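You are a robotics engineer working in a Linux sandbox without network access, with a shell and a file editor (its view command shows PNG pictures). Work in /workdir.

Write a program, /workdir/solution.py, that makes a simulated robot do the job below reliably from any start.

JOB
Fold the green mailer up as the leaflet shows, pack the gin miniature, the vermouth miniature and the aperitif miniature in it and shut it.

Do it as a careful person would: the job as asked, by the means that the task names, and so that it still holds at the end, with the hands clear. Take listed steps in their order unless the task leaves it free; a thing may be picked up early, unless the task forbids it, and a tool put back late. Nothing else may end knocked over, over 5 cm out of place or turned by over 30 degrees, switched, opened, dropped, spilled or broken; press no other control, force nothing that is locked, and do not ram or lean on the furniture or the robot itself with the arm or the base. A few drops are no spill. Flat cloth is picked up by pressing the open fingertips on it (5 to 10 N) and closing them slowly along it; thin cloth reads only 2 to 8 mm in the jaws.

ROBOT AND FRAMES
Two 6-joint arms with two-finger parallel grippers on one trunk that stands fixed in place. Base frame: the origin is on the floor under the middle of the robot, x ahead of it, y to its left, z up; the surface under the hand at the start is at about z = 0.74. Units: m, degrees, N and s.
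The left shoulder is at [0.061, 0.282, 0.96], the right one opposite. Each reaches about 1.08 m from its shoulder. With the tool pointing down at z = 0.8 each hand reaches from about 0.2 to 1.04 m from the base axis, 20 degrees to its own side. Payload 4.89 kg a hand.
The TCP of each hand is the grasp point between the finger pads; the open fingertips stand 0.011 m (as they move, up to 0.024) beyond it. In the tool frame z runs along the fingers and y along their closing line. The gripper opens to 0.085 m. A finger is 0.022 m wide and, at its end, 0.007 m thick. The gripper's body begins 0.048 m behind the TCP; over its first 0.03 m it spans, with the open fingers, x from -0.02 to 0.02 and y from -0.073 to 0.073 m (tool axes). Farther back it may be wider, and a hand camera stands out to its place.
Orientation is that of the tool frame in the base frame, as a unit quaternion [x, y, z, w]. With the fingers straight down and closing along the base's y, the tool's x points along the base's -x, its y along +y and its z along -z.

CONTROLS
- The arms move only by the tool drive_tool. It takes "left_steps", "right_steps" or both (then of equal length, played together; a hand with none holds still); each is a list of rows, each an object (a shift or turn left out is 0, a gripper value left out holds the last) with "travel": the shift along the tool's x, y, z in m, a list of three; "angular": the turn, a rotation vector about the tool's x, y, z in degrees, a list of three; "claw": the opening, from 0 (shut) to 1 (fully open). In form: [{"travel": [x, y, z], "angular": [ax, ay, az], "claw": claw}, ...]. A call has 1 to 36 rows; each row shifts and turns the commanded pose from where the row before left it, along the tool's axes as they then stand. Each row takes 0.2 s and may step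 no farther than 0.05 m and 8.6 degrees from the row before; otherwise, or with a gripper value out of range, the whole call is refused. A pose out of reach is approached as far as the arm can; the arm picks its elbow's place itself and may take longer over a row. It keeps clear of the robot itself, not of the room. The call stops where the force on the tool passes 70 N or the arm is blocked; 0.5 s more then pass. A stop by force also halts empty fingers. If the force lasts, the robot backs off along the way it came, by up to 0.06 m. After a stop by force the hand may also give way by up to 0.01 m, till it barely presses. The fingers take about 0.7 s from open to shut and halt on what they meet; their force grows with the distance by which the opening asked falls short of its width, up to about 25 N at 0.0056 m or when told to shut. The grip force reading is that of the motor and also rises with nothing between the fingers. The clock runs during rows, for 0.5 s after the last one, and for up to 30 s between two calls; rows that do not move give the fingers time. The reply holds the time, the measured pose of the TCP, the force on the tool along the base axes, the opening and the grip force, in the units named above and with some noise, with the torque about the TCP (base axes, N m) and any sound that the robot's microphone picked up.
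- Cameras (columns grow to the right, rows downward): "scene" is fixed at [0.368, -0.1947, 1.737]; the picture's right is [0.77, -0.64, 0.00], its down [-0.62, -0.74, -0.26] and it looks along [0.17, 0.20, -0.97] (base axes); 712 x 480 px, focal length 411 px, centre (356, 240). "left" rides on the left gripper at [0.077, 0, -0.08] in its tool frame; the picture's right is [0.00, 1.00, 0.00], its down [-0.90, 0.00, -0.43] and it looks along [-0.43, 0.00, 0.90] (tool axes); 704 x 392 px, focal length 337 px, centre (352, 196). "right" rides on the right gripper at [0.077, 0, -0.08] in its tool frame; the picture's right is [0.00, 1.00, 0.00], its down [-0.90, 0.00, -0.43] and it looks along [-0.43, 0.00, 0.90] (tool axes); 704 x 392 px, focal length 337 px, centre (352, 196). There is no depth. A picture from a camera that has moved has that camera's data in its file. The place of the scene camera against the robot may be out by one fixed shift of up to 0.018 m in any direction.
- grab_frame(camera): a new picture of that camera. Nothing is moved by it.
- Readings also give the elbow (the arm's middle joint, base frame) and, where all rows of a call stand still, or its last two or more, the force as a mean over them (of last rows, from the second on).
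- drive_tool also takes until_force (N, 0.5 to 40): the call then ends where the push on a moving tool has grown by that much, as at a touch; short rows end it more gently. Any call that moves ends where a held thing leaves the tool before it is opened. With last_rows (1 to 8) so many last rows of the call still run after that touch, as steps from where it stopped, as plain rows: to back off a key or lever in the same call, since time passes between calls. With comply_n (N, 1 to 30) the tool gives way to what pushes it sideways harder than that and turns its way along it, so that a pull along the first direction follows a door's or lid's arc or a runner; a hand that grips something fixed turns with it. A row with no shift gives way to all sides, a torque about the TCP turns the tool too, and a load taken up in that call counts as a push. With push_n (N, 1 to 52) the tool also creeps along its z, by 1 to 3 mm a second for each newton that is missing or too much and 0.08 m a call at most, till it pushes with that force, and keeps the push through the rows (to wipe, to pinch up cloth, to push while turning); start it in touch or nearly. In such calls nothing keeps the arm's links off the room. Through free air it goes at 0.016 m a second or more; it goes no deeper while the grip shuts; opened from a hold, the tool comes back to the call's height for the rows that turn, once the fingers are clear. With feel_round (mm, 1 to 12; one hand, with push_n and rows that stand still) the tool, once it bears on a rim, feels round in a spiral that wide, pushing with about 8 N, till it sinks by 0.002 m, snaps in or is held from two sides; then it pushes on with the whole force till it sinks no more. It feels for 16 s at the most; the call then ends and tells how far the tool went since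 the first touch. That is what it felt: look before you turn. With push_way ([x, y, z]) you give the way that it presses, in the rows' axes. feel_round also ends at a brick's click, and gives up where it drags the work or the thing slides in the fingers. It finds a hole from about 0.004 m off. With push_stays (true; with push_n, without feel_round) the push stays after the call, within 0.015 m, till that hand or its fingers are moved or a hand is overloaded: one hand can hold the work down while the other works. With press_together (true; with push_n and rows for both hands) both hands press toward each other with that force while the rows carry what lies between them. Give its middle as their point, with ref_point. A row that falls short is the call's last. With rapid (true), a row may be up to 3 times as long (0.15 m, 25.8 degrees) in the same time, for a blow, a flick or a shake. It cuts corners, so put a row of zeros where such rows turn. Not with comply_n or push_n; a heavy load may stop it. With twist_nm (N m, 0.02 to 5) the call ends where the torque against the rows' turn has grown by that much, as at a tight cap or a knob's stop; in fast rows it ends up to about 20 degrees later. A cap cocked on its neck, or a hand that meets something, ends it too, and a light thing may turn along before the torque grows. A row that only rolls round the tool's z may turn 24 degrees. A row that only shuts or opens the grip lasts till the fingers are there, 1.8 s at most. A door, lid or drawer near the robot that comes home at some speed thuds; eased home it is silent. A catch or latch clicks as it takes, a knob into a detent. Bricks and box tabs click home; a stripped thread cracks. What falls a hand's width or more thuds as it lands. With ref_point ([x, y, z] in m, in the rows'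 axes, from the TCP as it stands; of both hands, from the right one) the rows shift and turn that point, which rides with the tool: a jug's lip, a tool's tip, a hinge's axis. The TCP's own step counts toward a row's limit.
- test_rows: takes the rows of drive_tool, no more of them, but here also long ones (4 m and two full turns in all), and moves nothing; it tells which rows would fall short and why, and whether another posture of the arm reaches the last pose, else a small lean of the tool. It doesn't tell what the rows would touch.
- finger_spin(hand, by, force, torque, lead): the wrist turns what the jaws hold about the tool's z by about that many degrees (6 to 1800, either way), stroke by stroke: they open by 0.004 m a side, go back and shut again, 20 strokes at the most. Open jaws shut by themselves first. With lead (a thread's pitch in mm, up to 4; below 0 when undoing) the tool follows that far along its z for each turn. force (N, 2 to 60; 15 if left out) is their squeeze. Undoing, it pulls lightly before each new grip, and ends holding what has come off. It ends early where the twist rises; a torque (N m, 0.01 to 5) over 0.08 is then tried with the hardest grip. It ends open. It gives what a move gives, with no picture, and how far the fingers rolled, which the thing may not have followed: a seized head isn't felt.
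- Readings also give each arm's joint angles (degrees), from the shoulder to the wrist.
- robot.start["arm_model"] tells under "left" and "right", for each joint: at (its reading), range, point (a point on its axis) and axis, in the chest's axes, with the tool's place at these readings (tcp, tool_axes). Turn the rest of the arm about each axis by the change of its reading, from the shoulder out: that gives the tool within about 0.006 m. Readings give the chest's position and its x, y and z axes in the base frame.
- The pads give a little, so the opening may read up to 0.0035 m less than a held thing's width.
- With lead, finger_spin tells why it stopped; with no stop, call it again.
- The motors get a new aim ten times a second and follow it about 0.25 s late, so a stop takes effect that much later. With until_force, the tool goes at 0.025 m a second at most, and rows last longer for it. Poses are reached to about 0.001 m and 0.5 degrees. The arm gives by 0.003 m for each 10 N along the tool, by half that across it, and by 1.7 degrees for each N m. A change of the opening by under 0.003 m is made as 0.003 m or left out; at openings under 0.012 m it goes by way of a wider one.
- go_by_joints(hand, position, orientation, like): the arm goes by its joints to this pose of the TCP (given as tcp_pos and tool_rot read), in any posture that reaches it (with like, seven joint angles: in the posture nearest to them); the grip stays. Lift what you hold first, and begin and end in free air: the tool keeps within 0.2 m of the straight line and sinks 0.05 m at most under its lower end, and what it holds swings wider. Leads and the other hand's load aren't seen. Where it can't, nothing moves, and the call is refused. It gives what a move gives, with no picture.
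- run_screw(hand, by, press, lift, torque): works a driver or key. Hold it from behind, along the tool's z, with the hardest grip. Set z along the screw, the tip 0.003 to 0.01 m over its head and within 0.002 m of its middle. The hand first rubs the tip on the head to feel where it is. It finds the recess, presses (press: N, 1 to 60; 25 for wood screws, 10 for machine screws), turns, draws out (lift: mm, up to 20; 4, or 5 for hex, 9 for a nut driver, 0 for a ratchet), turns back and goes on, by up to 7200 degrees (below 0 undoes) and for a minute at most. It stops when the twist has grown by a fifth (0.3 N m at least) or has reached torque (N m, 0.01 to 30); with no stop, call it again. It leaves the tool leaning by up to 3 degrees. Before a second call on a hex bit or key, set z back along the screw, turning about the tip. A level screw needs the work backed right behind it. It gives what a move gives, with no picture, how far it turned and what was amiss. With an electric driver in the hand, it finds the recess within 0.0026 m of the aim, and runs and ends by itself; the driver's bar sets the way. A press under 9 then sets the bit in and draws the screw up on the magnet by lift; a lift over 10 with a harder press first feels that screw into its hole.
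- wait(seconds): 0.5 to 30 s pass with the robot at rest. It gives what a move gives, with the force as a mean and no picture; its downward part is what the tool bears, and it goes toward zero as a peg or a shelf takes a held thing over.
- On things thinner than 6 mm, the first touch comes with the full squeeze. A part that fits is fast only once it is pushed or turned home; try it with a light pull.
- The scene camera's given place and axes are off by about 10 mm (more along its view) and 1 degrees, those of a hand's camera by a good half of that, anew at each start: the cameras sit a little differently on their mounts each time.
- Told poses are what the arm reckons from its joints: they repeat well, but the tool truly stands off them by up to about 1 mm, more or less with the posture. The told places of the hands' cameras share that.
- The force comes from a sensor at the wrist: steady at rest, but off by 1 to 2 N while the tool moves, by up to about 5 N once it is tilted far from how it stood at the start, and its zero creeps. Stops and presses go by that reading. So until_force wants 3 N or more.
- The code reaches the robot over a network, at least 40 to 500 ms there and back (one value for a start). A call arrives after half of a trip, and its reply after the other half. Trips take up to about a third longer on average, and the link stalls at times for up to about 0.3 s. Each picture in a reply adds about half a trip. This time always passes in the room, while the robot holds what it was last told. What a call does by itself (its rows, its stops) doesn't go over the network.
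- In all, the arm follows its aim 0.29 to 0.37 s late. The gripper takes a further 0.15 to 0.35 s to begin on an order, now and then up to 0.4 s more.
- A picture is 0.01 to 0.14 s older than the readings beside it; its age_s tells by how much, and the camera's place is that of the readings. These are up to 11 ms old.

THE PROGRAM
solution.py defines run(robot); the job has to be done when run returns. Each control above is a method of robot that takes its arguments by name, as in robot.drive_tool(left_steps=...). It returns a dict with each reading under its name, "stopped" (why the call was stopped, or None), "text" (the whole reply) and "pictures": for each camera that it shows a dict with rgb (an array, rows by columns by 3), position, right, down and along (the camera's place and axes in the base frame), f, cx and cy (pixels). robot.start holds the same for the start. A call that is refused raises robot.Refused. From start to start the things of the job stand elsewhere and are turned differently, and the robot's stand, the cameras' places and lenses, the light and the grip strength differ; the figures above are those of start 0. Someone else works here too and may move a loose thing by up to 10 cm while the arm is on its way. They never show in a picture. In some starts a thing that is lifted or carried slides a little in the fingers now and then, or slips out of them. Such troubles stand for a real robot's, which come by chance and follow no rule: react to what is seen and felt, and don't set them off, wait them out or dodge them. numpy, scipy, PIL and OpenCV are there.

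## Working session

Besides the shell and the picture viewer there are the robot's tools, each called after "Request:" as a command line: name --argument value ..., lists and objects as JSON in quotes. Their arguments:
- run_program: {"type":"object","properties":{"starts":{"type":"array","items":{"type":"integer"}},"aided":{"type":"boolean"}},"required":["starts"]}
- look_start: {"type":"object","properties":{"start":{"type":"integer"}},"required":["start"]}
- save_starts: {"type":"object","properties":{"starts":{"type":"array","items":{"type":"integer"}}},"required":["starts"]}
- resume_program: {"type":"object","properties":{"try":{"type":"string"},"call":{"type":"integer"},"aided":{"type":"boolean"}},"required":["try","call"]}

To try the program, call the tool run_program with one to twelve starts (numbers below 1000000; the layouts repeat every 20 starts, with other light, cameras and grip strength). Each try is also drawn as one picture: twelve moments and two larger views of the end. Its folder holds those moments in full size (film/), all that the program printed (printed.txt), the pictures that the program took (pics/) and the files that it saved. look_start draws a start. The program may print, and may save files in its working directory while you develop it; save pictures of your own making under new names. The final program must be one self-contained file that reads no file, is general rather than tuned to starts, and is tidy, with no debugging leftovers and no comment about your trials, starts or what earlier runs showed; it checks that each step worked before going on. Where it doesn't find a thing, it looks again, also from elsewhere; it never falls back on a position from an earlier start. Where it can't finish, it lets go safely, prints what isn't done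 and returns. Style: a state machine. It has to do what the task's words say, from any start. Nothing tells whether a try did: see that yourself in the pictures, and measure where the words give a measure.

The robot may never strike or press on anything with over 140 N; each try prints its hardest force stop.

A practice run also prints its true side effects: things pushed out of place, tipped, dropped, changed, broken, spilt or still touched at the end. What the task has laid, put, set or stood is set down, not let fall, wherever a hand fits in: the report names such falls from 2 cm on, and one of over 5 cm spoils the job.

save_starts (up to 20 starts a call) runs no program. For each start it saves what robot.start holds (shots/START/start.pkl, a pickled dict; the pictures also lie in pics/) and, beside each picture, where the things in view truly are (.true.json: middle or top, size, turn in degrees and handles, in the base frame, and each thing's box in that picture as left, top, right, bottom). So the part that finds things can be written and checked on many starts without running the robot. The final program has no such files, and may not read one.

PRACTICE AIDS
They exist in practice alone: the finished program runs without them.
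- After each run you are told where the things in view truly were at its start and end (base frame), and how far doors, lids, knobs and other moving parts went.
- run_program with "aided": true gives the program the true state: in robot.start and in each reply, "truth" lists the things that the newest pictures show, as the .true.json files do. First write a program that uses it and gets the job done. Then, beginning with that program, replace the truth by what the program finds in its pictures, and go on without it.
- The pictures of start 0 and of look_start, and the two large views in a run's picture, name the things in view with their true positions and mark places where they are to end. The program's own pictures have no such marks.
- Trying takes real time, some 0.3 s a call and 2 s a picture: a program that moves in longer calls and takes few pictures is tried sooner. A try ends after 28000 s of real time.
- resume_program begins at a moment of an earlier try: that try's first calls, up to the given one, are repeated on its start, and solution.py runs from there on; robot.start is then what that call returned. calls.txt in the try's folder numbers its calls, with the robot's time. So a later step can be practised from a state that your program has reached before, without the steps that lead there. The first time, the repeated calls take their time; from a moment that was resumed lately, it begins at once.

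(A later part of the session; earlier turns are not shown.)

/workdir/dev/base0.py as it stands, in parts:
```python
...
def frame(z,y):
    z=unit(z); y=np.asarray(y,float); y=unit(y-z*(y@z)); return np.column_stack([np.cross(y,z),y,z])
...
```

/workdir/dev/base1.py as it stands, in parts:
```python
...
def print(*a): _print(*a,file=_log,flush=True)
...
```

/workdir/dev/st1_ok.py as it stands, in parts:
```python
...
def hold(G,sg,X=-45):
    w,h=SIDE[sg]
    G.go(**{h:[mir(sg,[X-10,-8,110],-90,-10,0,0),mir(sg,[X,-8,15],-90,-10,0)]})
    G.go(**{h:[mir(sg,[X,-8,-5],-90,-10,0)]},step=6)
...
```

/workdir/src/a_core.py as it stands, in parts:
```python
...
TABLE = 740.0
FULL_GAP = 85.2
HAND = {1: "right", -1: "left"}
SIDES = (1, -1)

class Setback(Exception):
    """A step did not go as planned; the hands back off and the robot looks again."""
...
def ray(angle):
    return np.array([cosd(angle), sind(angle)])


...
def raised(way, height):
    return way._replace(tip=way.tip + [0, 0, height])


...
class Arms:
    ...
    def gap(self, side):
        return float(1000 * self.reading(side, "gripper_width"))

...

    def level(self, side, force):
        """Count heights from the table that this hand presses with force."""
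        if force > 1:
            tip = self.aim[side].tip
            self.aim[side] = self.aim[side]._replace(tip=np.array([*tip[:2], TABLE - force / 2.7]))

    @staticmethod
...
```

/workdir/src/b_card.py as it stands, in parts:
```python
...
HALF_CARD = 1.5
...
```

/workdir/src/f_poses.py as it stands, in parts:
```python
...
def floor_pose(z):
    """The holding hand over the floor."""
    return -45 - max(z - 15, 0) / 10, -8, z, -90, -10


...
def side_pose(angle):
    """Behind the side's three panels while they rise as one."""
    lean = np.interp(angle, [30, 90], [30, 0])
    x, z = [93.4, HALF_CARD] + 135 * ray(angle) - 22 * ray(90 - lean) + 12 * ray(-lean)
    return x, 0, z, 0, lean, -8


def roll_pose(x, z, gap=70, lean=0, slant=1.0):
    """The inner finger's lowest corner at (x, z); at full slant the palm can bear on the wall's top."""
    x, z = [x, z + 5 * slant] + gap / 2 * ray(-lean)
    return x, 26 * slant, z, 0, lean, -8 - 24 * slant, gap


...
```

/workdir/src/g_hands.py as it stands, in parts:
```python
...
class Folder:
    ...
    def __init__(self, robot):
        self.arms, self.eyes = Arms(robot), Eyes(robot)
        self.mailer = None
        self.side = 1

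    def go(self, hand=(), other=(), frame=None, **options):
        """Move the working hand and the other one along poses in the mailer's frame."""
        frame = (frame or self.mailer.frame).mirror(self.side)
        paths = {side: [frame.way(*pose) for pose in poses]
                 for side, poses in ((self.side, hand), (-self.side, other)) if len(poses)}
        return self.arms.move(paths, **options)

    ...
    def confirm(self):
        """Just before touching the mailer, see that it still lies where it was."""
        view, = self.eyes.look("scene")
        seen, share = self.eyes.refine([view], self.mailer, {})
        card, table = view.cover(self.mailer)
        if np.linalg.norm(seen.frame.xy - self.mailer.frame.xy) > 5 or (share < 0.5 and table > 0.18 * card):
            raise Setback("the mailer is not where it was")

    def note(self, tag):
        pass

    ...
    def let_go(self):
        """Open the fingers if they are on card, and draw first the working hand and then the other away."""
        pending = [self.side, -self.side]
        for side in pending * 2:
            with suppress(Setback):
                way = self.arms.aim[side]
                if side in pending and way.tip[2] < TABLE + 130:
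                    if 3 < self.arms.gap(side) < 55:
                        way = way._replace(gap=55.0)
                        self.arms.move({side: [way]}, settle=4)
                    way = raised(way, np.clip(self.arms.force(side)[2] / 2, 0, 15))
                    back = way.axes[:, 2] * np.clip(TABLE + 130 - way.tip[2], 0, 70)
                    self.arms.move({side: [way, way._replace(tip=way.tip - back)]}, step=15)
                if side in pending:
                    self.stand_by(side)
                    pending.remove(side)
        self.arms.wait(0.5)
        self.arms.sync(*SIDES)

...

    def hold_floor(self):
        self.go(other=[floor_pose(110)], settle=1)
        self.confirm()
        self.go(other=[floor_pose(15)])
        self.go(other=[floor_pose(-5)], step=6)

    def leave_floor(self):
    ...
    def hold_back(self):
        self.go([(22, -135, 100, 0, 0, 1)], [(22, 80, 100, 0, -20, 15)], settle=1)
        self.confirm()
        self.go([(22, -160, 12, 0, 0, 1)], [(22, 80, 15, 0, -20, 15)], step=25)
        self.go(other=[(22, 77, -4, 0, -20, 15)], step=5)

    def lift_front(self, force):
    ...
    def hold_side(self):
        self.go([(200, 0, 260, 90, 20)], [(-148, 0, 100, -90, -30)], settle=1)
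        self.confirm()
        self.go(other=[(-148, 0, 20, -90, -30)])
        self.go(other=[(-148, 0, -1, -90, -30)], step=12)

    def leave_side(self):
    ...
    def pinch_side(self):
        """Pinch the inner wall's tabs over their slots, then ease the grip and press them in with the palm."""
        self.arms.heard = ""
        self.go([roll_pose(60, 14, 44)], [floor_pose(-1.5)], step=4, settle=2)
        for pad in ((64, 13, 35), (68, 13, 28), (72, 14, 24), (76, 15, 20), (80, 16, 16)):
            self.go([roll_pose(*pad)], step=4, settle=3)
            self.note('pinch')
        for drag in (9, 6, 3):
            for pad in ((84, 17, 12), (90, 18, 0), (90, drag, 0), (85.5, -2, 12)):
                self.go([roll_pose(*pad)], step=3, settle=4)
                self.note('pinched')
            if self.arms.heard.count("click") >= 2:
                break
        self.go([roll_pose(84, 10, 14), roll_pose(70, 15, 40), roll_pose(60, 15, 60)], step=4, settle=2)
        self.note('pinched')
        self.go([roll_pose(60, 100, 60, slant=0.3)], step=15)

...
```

View /workdir/v/a.jpg

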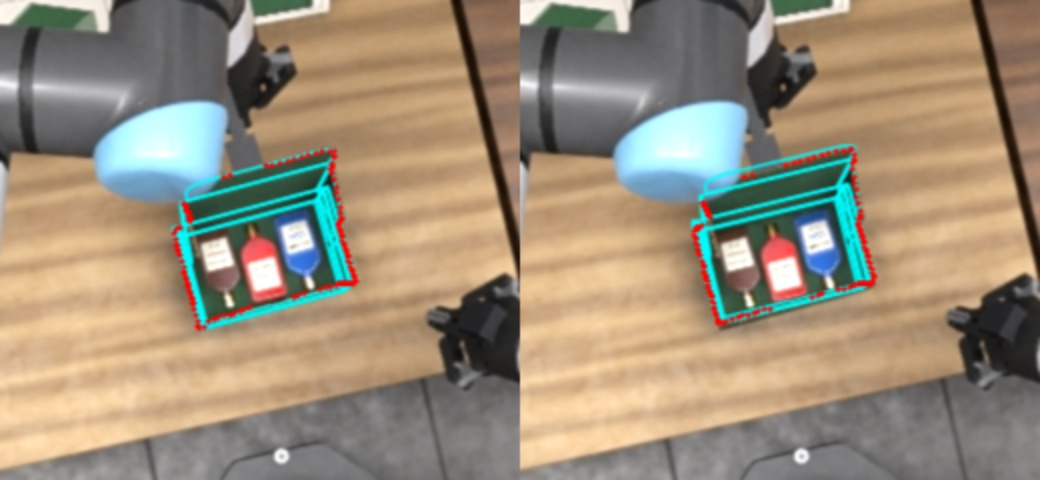

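```bash
cd /workdir && python3 - <<'E'
def sub(p, *pairs):
    s=open(p).read()
    for a,b in pairs:
        assert s.count(a)==1,(p,a,s.count(a)); s=s.replace(a,b)
    open(p,'w').write(s)
sub('src/a_core.py',('''    def level(self, side, force):
        """Count heights from the table that this hand presses with force."""
        if force > 1:
            tip = self.aim[side].tip
            self.aim[side] = self.aim[side]._replace(tip=np.array([*tip[:2], TABLE - force / 2.7]))
''','''    def level(self, side, force, height=0.0):
        """Count heights anew, given that this hand presses with force on something of this height."""
        if force > 1:
            way = self.aim[side]
            self.aim[side] = raised(way, TABLE + height - force / STIFFNESS - way.tip[2])
'''),('FULL_GAP = 85.2\n','FULL_GAP = 85.2\nSTIFFNESS = 2.7  # N for each mm that an arm gives\n'))
sub('src/f_poses.py',('''    x, z = [93.4, HALF_CARD] + 135 * ray(angle)''','''    radius = np.interp(angle, [15, 35, 65, 95], [135, 123, 123, 135])
    x, z = [93.4, HALF_CARD] + radius * ray(angle)'''))
sub('src/g_hands.py',
('''        self.side = 1

''','''        self.side = 1
        self.doubted = np.zeros(2)  # where the mailer was last thought to have moved from

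'''),
('''        if np.linalg.norm(seen.frame.xy - self.mailer.frame.xy) > 5 or (share < 0.5 and table > 0.18 * card):
            raise Setback("the mailer is not where it was")
''','''        moved = np.linalg.norm(seen.frame.xy - self.mailer.frame.xy) > 7 or (share < 0.5 and table > 0.18 * card)
        if moved and np.linalg.norm(self.mailer.frame.xy - self.doubted) > 3:
            self.doubted = self.mailer.frame.xy
            raise Setback("the mailer may have been moved")
'''),
('''    def hold_floor(self):
        self.go(other=[floor_pose(110)], settle=1)
        self.confirm()
        self.go(other=[floor_pose(15)])
        self.go(other=[floor_pose(-5)], step=6)
''','''    def hold(self, x, y, height, *stance):
        """Press the card down with the other hand, whose fingertip meets it at this height."""
        self.go(other=[(x, y, height + 10, *stance)], settle=3)
        zero = self.arms.force(-self.side)[2]
        self.go(other=[(x, y, height - 4.5, *stance)], step=5, settle=3)
        force = self.arms.force(-self.side)[2] - zero
        if not 2 < force < 30:
            raise Setback("the holding finger did not meet the card where it should")
        self.arms.level(-self.side, force, height)
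        self.go(other=[(x, y, height - 8.5, *stance)], step=2)

    def hold_floor(self):
        self.go(other=[floor_pose(110)], settle=1)
        self.confirm()
        self.hold(*floor_pose(4))
'''),
('''        self.go(other=[(22, 77, -4, 0, -20, 15)], step=5)
''','''        self.hold(22, 77, 5.2, 0, -20, 15)
'''),
('''        self.go(other=[(-148, 0, 20, -90, -30)])
        self.go(other=[(-148, 0, -1, -90, -30)], step=12)
''','''        self.hold(-148, 0, 7.6, -90, -30)
'''),
('''            for pad in ((84, 17, 12), (90, 18, 0), (90, drag, 0), (85.5, -2, 12)):
                self.go([roll_pose(*pad)], step=3, settle=4)
                self.note('pinched')
''','''            for pad in ((84, 17, 12), (90, 18, 0), (90, drag, 0), (85.5, -2, 12)):
                self.go([roll_pose(*pad)], step=3, settle=4)
                self.note('pinched')
                if self.arms.gap(self.side) < 5:
                    raise Setback("the side's walls are not between the fingers")
'''),
('if 3 < self.arms.gap(side) < 55:','if 2 < self.arms.gap(side) < 55:'))
E
grep -h 'pinched.* w[0-9] ' runs/08[04]_*/log.txt | grep -o ' w[0-9] ' | sort | uniq -c; grep -h -m1 'floor down' runs/08[04]_*/log.txt | cut -c1-130; grep -h -m1 ' bear 0.5' runs/08[04]_*/log.txt | cut -d'|' -f2; python3 - <<'E'
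import pickle,glob
for d in sorted(glob.glob('/workdir/shots/*/start.pkl'))[:20]:
    s=pickle.load(open(d,'rb')); print(s['left_gripper_width'],s['right_gripper_width'],end='; ')
E
```

```text
      6  w3 
     13  w9 
  #83 floor down r 22.5,-113.1,10.1 F 2.3,-2.9,1.1 | l 1.6,0.1,7.4 F -0.9,-0.4,15.9 B=11 F=25 
  #56 floor down r 22.9,-112.8,10.9 F 0.1,-3.9,0.1 | l 0.9,1.4,6.9 F -0.5,-1.2,12.1 B=11 F=27 
  #55 floor down r 23.1,-113.7,11.2 F 1.4,-2.1,0.0 | l -0.2,-0.2,7.9 F -2.2,-4.7,24.3 B=11 F=27 lO=1 rO=1 
  #71 floor down r 22.0,-113.5,11.3 F 1.0,-3.0,0.1 | l 1.0,0.9,8.2 F -0.6,-2.9,19.1 B=11 F=29 
  #71 floor down r 23.7,-113.1,10.6 F 0.2,-3.1,-0.4 | l 1.2,1.5,8.4 F -0.4,-0.5,18.7 B=10 F=28 rO=1 
  #138 floor down r 23.5,-111.5,9.9 F 0.3,-2.8,-0.3 | l 1.6,2.2,7.1 F 1.0,-0.6,16.6 B=11 F=27 
  #72 floor down r 21.5,-113.1,12.0 F 0.4,-1.6,-0.5 | l -0.3,-0.1,10.2 F -0.6,-4.9,28.6 B=11 F=28 lO=1 rO=1 
  #54 floor down r 22.6,-113.5,10.8 F -0.3,-1.6,-0.7 | l 0.7,-0.9,7.3 F -0.6,-0.7,19.1 B=11 F=27 
  #71 floor down r 21.7,-111.8,11.5 F 1.3,-4.1,1.1 | l 0.7,0.1,7.5 F 0.4,-3.1,19.5 B=10 F=27 
  #73 floor down r 20.5,-113.3,10.3 F -0.6,-1.6,-0.8 | l 0.4,0.0,7.5 F -1.1,-2.2,16.6 B=10 F=27 
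  #72 floor down r 24.6,-113.3,11.8 F 0.2,-1.0,-2.0 | l 1.7,1.4,7.9 F -0.2,-2.4,17.0 B=11 F=27 
  #71 floor down r 22.9,-112.7,11.5 F 2.6,-2.0,0.5 | l 1.8,0.4,6.7 F 2.4,-1.0,18.0 B=11 F=26 
 l 22.4,78.1,4.9 F -2.3,-0.3,17.4  
 l 22.5,79.3,4.4 F -2.3,-1.7,16.3  
 l 22.1,77.6,5.4 F -0.4,-3.5,24.1  
 l 22.3,79.3,5.5 F -3.4,-1.0,20.8  
 l 22.2,79.6,5.8 F -0.9,-0.9,23.0  
 l 22.4,80.1,4.7 F -1.8,-1.9,18.4  
 l 21.1,78.3,7.6 F -2.9,-3.0,28.0  
 l 22.1,77.4,5.0 F -2.8,-0.8,20.9  
 l 21.8,78.4,5.3 F -1.2,-1.2,19.1  
 l 22.0,78.4,5.2 F -1.8,0.1,20.3  
 l 22.9,79.4,5.4 F -1.7,-3.2,20.2  
 l 23.0,78.6,4.1 F -2.0,1.0,17.4  
0.0852 0.0852; 0.0853 0.0853; 0.0851 0.0851; 0.0853 0.0853; 0.0853 0.0853; 0.0851 0.0851; 0.0853 0.0853; 0.0851 0.0851; 0.0851 0.0851; 0.0851 0.0851; 0.0852 0.0852; 0.0851 0.0851; 0.085 0.085; 0.0851 0.0851; 0.0852 0.0852; 0.0851 0.0851; 0.0851 0.0851; 0.0853 0.0853; 0.0853 0.0853; 0.0852 0.0852; 
```

```bash
cd /workdir; ls; ls src dev; wc -l src/*.py; cat dev/mk; cat dev/SS
```

```text
__pycache__
dev
pics
runs
shots
solution.py
src
start0
v
dev:
L
LL
SS
base0.py
base1.py
data.py
dry.py
geo.py
mk
model.py
mont.py
reach.py
rect.py
st1.py
st1_ok.py
vt1.py
vt10.py
vt2.py
vt3.py
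vt4.py
vt5.py
vt6.py
vt7.py
vt8.py
vt9.py

src:
a_core.py
b_card.py
c_eyes.py
d_bottles.py
e_room.py
f_poses.py
g_hands.py
h_carry.py
i_job.py
j_run.py
x_collect.py
x_dev.py
x_t.py
z_debug.py
  207 src/a_core.py
   77 src/b_card.py
  232 src/c_eyes.py
  106 src/d_bottles.py
   73 src/e_room.py
  109 src/f_poses.py
  298 src/g_hands.py
  149 src/h_carry.py
  285 src/i_job.py
   13 src/j_run.py
   40 src/x_collect.py
   82 src/x_dev.py
   16 src/x_t.py
   18 src/z_debug.py
 1705 total
#!/usr/bin/env python3
"""dev/mk [-e experiment.py] [-q] [run call]: build solution.py with the debug harness"""
import sys,glob,pickle,base64,ast,os
os.chdir('/workdir'); a=sys.argv[1:]; extra=''; quiet='-q' in a; a=[x for x in a if x!='-q']
if a[:1]==['-e']: extra=open(a[1]).read(); a=a[2:]
res=base64.b64encode(pickle.load(open(f'runs/{a[0]}/saved.pkl','rb'))[int(a[1])]).decode() if a else ''
s=''.join(open(f).read() for f in sorted(glob.glob('src/[a-i]_*.py'))+['src/z_debug.py'])+f'RESUME={res!r}\nQUIET={quiet}\n'+open('src/x_dev.py').read()+extra
ast.parse(s); open('solution.py','w').write(s)
#!/bin/bash
# setbacks and ends of a batch
n=$(ls /workdir/runs | tail -1 | cut -c1-3); n=${1:-$n}; date
for d in /workdir/runs/${n}_*; do echo "== $(basename $d)"; grep -E 'Setback|POOR|DEFEAT|CRASH|END|->' $d/log.txt | cut -c1-170; done
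```

```bash
cd /workdir; cat src/i_job.py src/j_run.py
```

```text
# ---------------------------------------------------------------- the job

STAGES = {"place": "laying the blank square", "walls": "raising the front and back walls",
          "upright": "standing the walls upright", "ears": "folding the ears in", "square": "squaring the walls",
          "sides": "rolling the sides in", "pack": "packing the miniatures", "wings": "folding the wings in",
          "lid": "shutting the lid"}
VANTAGES = ((250, 0, 215, 90, 28, 0, FULL_GAP), (230, -70, 240, 55, 22, -10, FULL_GAP),
            (380, -40, 330, 90, 12, 0, FULL_GAP), (330, 40, 300, 150, 0, 0, FULL_GAP), (330, -80, 330, 10, 0, 0, FULL_GAP))
EARS = [(ear, side) for side in SIDES for ear in ("back ear", "front ear")]


def side_angles(side, *angles):
    return {(name, side): angle for name, angle in zip(("outer", "top", "inner"), angles)}


class Job(Packer):
    """The state machine: each state is a method that names the next one.

    A stage that finds its work undone makes one move and goes to "look", which leads back to it by way of "clear".
    """

    def __init__(self, robot):
        super().__init__(robot)
        self.stage = "place"
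        self.room = self.goal = None
        self.outcomes = [{}]  # the angles that the last move may have left
        self.vantage = 0
        self.locked = set()  # the sides whose tabs are home
        self.packed = {}  # the frames of the miniatures in the mailer
        self.attempts = Counter()

    def step(self, state):
        if state in STAGES:
            self.stage = state
        try:
            return getattr(self, state)()
        except (Setback, self.arms.robot.Refused) as setback:
            print(f"Setback while {STAGES[self.stage]}: {setback}")
            return "recover"

    def attempt(self, task, limit, *outcomes):
        """Count a go at this task and note what may come of it; gives the number of earlier goes."""
        self.attempts[task] += 1
        if self.attempts[task] > limit:
            raise Defeat(f"could not {task}")
        self.outcomes = [*outcomes, {}]
        return self.attempts[task] - 1

    def recover(self):
        self.attempt("get over its setbacks", 40, *self.outcomes[:-1])
        self.let_go()
        return "look" if self.room else "survey"

    def survey(self):
        """Find the flat blank, the cameras' errors, the miniatures and a place to work."""
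        earlier = self.attempt("find the flat mailer", 3)
        self.both(Frame(620, 0, SQUARE), VANTAGES[2 + earlier])
        shots, flat = [self.eyes.look()], Mailer(Frame(600, 0, 0))
        frames = [self.eyes.search(shots[0][:1], flat, range(-180, 180, 4)).frame]
        x, y = np.clip(frames[0].shifted(0, MIDDLE).xy, [420, -200], [720, 200])
        for frame, pose in ((Frame(max(x, 540), y, SQUARE), (200, -190, 300, 15, 20, -10)),
                            (Frame(x, y, SQUARE), (190, 0, 220, 120, 10))):
            self.both(frame, pose)
            shots.append(self.eyes.look())
            frames.append(self.eyes.search(shots[-1], flat, frames[0].yaw + np.arange(-12, 13, 4)).frame)
        self.mailer, share = self.eyes.calibrate(shots, frames)
        if share < 0.8:
            self.eyes = Eyes(self.arms.robot)
            return "survey"
        self.bottles = find_bottles(sum(shots, []))
        self.room = Room([views[0] for views in shots], self.mailer, self.bottles)
        self.goal = self.room.workplace()
        return "clear"

    def look(self):
        """See what the last move has left of the mailer, and where the miniatures are."""
        x, y = self.mailer.frame.xy
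        self.both(Frame(np.clip(x, 470, 720), np.clip(y, -150, 150), SQUARE), VANTAGES[self.vantage])
        views = self.eyes.look()
        if not self.locate(views):
            return self.look_elsewhere("make out the mailer")
        if self.stage not in ("wings", "lid"):
            self.count_bottles(views)
        return "clear"

    def look_elsewhere(self, task):
        self.attempt(task, 2 * len(VANTAGES), *self.outcomes[:-1])
        self.vantage = (self.vantage + 1) % len(VANTAGES)
        return "look"

    def locate(self, views):
        swing = 180 if self.stage == "place" else 32
        yaws = self.mailer.frame.yaw + np.arange(-swing, swing + 1, 4)
        mailer, share = self.eyes.recognise(views, self.mailer, self.outcomes, yaws)
        if share > 0.7:
            self.mailer, self.outcomes = mailer, [{}]
        return share > 0.7

    def count_bottles(self, views):
        """Sort the miniatures into those in the mailer and those on the table."""
        def outside(frame):
            return np.any(abs(self.mailer.frame.to_local(frame.origin)[:2]) > [95, 60]) or len(self.locked) < 2

        self.bottles = find_bottles(views, self.bottles)
        self.bottles = {name: frame for name, frame in self.bottles.items() if outside(frame)}
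        if len(self.locked) == 2:
            finder = BottleFinder(views[0], boxed=True)
            for name in BOTTLES:
                find = finder.inside(self.mailer.frame, name)
                if find.name == name and find.score > (0.6 if name in self.bottles else 0.3):
                    self.packed[name] = find.frame
                if name in self.packed:
                    self.bottles.pop(name, None)

    def handy(self, name, frame):
        """Whether the packing grip has room: the camera leans neither over the mailer nor far back."""
        grip = frame.shifted(yaw=GRIPS[name].turn)
        x, y, _ = self.goal.to_local(grip.to_base([0, -130, 0]))
        return abs(x) > 200 and y < 260 and 390 < np.linalg.norm(frame.xy - [60, -420 * np.sign(x)]) < 880

    def clear(self):
        """Move a miniature that lies in the way, or where it could not be taken for packing."""
        for name in BOTTLES:
            if name not in self.bottles and name not in self.packed:
                return self.look_elsewhere(f"find the {name} miniature")
        self.vantage = 0
        if self.stage == "place":
            route = self.room.route(self.mailer.frame, self.goal)
            swept = paint([part for frame in route for part in placed(frame, OUTLINES.values())])
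            keep_out = cv2.dilate(swept, np.ones((7, 7))) | paint(placed(self.goal, WORK_ZONE))
            in_use = keep_out
        else:
            keep_out = paint(placed(self.mailer.frame, WORK_ZONE))
            in_use = cv2.erode(keep_out, np.ones((13, 13)))
        for name, frame in self.bottles.items():
            if (footprint(frame, 0) & in_use).any() or not self.handy(name, frame):
                others = [other for key, other in self.bottles.items() if key != name]
                own = 1 if frame.xy[1] < self.goal.xy[1] else -1
                for self.side in (own, -own):
                    place = self.room.parking(self.side, frame.xy, keep_out, others)
                    if place:
                        self.attempt(f"move the {name} miniature out of the way", 8)
                        self.stand_by(-self.side)
                        self.park(name, place, 45)
                        return "look"
        return self.stage

    def place(self):
        x, y, _ = self.goal.to_local(self.mailer.frame.origin)
        need = wrap(self.goal.yaw - self.mailer.frame.yaw)
        if abs(x) < 18 and -8 < y < 9 and abs(need) < 4:
            return "walls"
        self.attempt("lay the blank square", 14)
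        sense = 1 if need > 0 else -1
        route = self.room.route(self.mailer.frame, self.goal.shifted(0, -np.clip(y, -5, 3), 1.5 * sense))
        if self.room.margin(route[0], sense) < min(20, self.room.margin(route[0], -sense)):
            route, sense = [frame for frame in route if frame.yaw == route[0].yaw], -sense
        self.push_blank(route, sense, self.room.front)
        return "look"

    def walls(self):
        if min(self.mailer["front"], self.mailer["back"]) > 25:
            self.mailer = self.mailer.folded({"floor": None})
            return "upright"
        tilted = self.mailer["floor"] > 7
        earlier = self.attempt("raise the front and back walls", 12, {"floor": 0, "front": 45, "back": 38},
                               {"floor": 12, "back": 12}, {"floor": 12, "front": 45, "back": 12})
        self.side = SIDES[earlier // 2 % 2]
        self.hold_back()
        if not tilted:
            self.lift_front((8, 9, 7)[earlier % 3])
        self.raise_front()
        self.raise_back()
        return "look"

    def upright(self):
        low = [wall for wall in ("back", "front") if self.mailer[wall] < 86 - 2 * self.attempts["stand the walls upright"]]
        if not low:
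            return "ears"
        earlier = self.attempt("stand the walls upright", 5, {"front": 87, "back": 87, **dict.fromkeys(EARS, -12)})
        self.side = 1
        self.hold_side()
        if "back" in low:
            self.crease_back(155 + 2 * earlier)
        if "front" in low:
            self.crease_front(157 + 2 * earlier)
        self.leave_side()
        return "look"

    def ears(self):
        for self.side in SIDES:
            open_ears = [ear for ear in EARS if ear[1] == self.side and self.mailer[ear] < 65]
            if open_ears:
                self.attempt(f"fold the {HAND[self.side]} ears in", 4, {"front": 80, "back": 80, **dict.fromkeys(open_ears, 85)})
                self.hold_floor()
                for ear, _ in open_ears:
                    self.crease_ear(1 if ear == "back ear" else -1)
                self.leave_floor()
                return "look"
        return "square"

    def square(self):
        earlier = self.attempts["square the walls"]
        if min(self.mailer["front"], self.mailer["back"]) > 86 - 2 * earlier:
            return "sides"
        self.attempt("square the walls", 5, {"front": 88, "back": 88})
        self.side = 1
        self.hold_floor()
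        self.square_back()
        self.square_front()
        self.leave_floor()
        return "look"

    def side_is_home(self):
        """Whether the outer wall stands and its tabs were heard to take, or it has stood a second pinch."""
        outer, top, inner = (self.mailer[crease] for crease in side_angles(self.side, 0, 0, 0))
        tried = self.attempts[f"roll the {HAND[self.side]} side in"] > 1 and top + inner > 140
        return abs(outer - 90) < 8 and (self.arms.heard.count("click") >= 2 or tried)

    def sides(self):
        for self.side in SIDES:
            if self.side not in self.locked and self.side_is_home():
                self.locked.add(self.side)
                self.arms.heard = ""
            if self.side in self.locked:
                ears = {ear: 90 for ear in EARS if ear[1] == self.side}
                self.mailer = self.mailer.folded({**side_angles(self.side, 90, 90, 90), **ears})
                continue
            if min(self.mailer["front"], self.mailer["back"]) < 83 and self.attempts["square the walls"] < 3:
                return "square"
            outer, top, inner = np.cumsum([self.mailer[crease] for crease in side_angles(self.side, 0, 0, 0)])
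            if 65 * sind(outer) + 6.6 * sind(top) + 63 * sind(inner) < 15 and outer < 30:
                earlier = self.attempt(f"lift the {HAND[self.side]} side", 12, side_angles(self.side, 1, 17, 2))
                self.hold_floor()
                self.lift_side((6.5, 7.5, 5.5)[earlier % 3])
            else:
                self.attempt(f"roll the {HAND[self.side]} side in", 4,
                             side_angles(self.side, 90, 90, 90), side_angles(self.side, 45, 45, 60))
                self.hold_floor()
                if inner - outer > 70:
                    self.catch_side()
                else:
                    self.roll_side()
                self.pinch_side()
            self.leave_floor()
            return "look"
        return "pack"

    def crowded(self):
        """Whether a miniature in the mailer lies elsewhere than it was meant to."""
        places = {name: self.mailer.frame.to_local(frame.origin) for name, frame in self.packed.items()}
        return any(abs(x - 51 * np.sign(GRIPS[name].x)) > 9 or abs(y) > 14 for name, (x, y, _) in places.items())

    def pack(self):
        for name in BOTTLES:
            if name not in self.packed:
                self.attempt(f"pack the {name} miniature", 6)
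                self.side = 1 if self.bottles[name].xy[1] < self.goal.xy[1] else -1
                self.go([(290, -20, 170, 0, 10)], [(-290, -20, 200, -45, -15)])
                self.stow(name, self.crowded())
                return "look"
        return "wings"

    def wings(self):
        for self.side in SIDES:
            if self.mailer["wing", self.side] < 86 - 4 * self.attempts[f"fold the {HAND[self.side]} wing in"]:
                self.attempt(f"fold the {HAND[self.side]} wing in", 4, {("wing", self.side): 90})
                self.crease_wing()
                return "look"
        return "lid"

    def lid(self):
        if self.mailer["lid"] > 86 and self.mailer["tuck"] > 70:
            return "done"
        self.attempt("shut the lid", 4, {"lid": 91, "tuck": 88}, {"lid": 72, "tuck": 100}, {"lid": 50, "tuck": 45},
                     {"lid": 20, "tuck": 0})
        self.side = 1
        if self.mailer["lid"] > 62 and self.mailer["tuck"] > 70:
            self.go([(150, 0, 170, 90, 22), lid_pose(45), lid_pose(30)], step=25)
            self.press_lid()
        else:
            self.shut_lid()
        return "look"


def run(robot):
    job, state = Job(robot), "survey"
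    try:
        while state != "done":
            state = job.step(state)
    except Defeat as defeat:
        job.let_go()
        undone = list(STAGES.values())[list(STAGES).index(job.stage):]
        print(f"Gave up: {defeat}.  Not done: {', '.join(undone)}.")
    else:
        print("The mailer is folded, packed and shut.")
```

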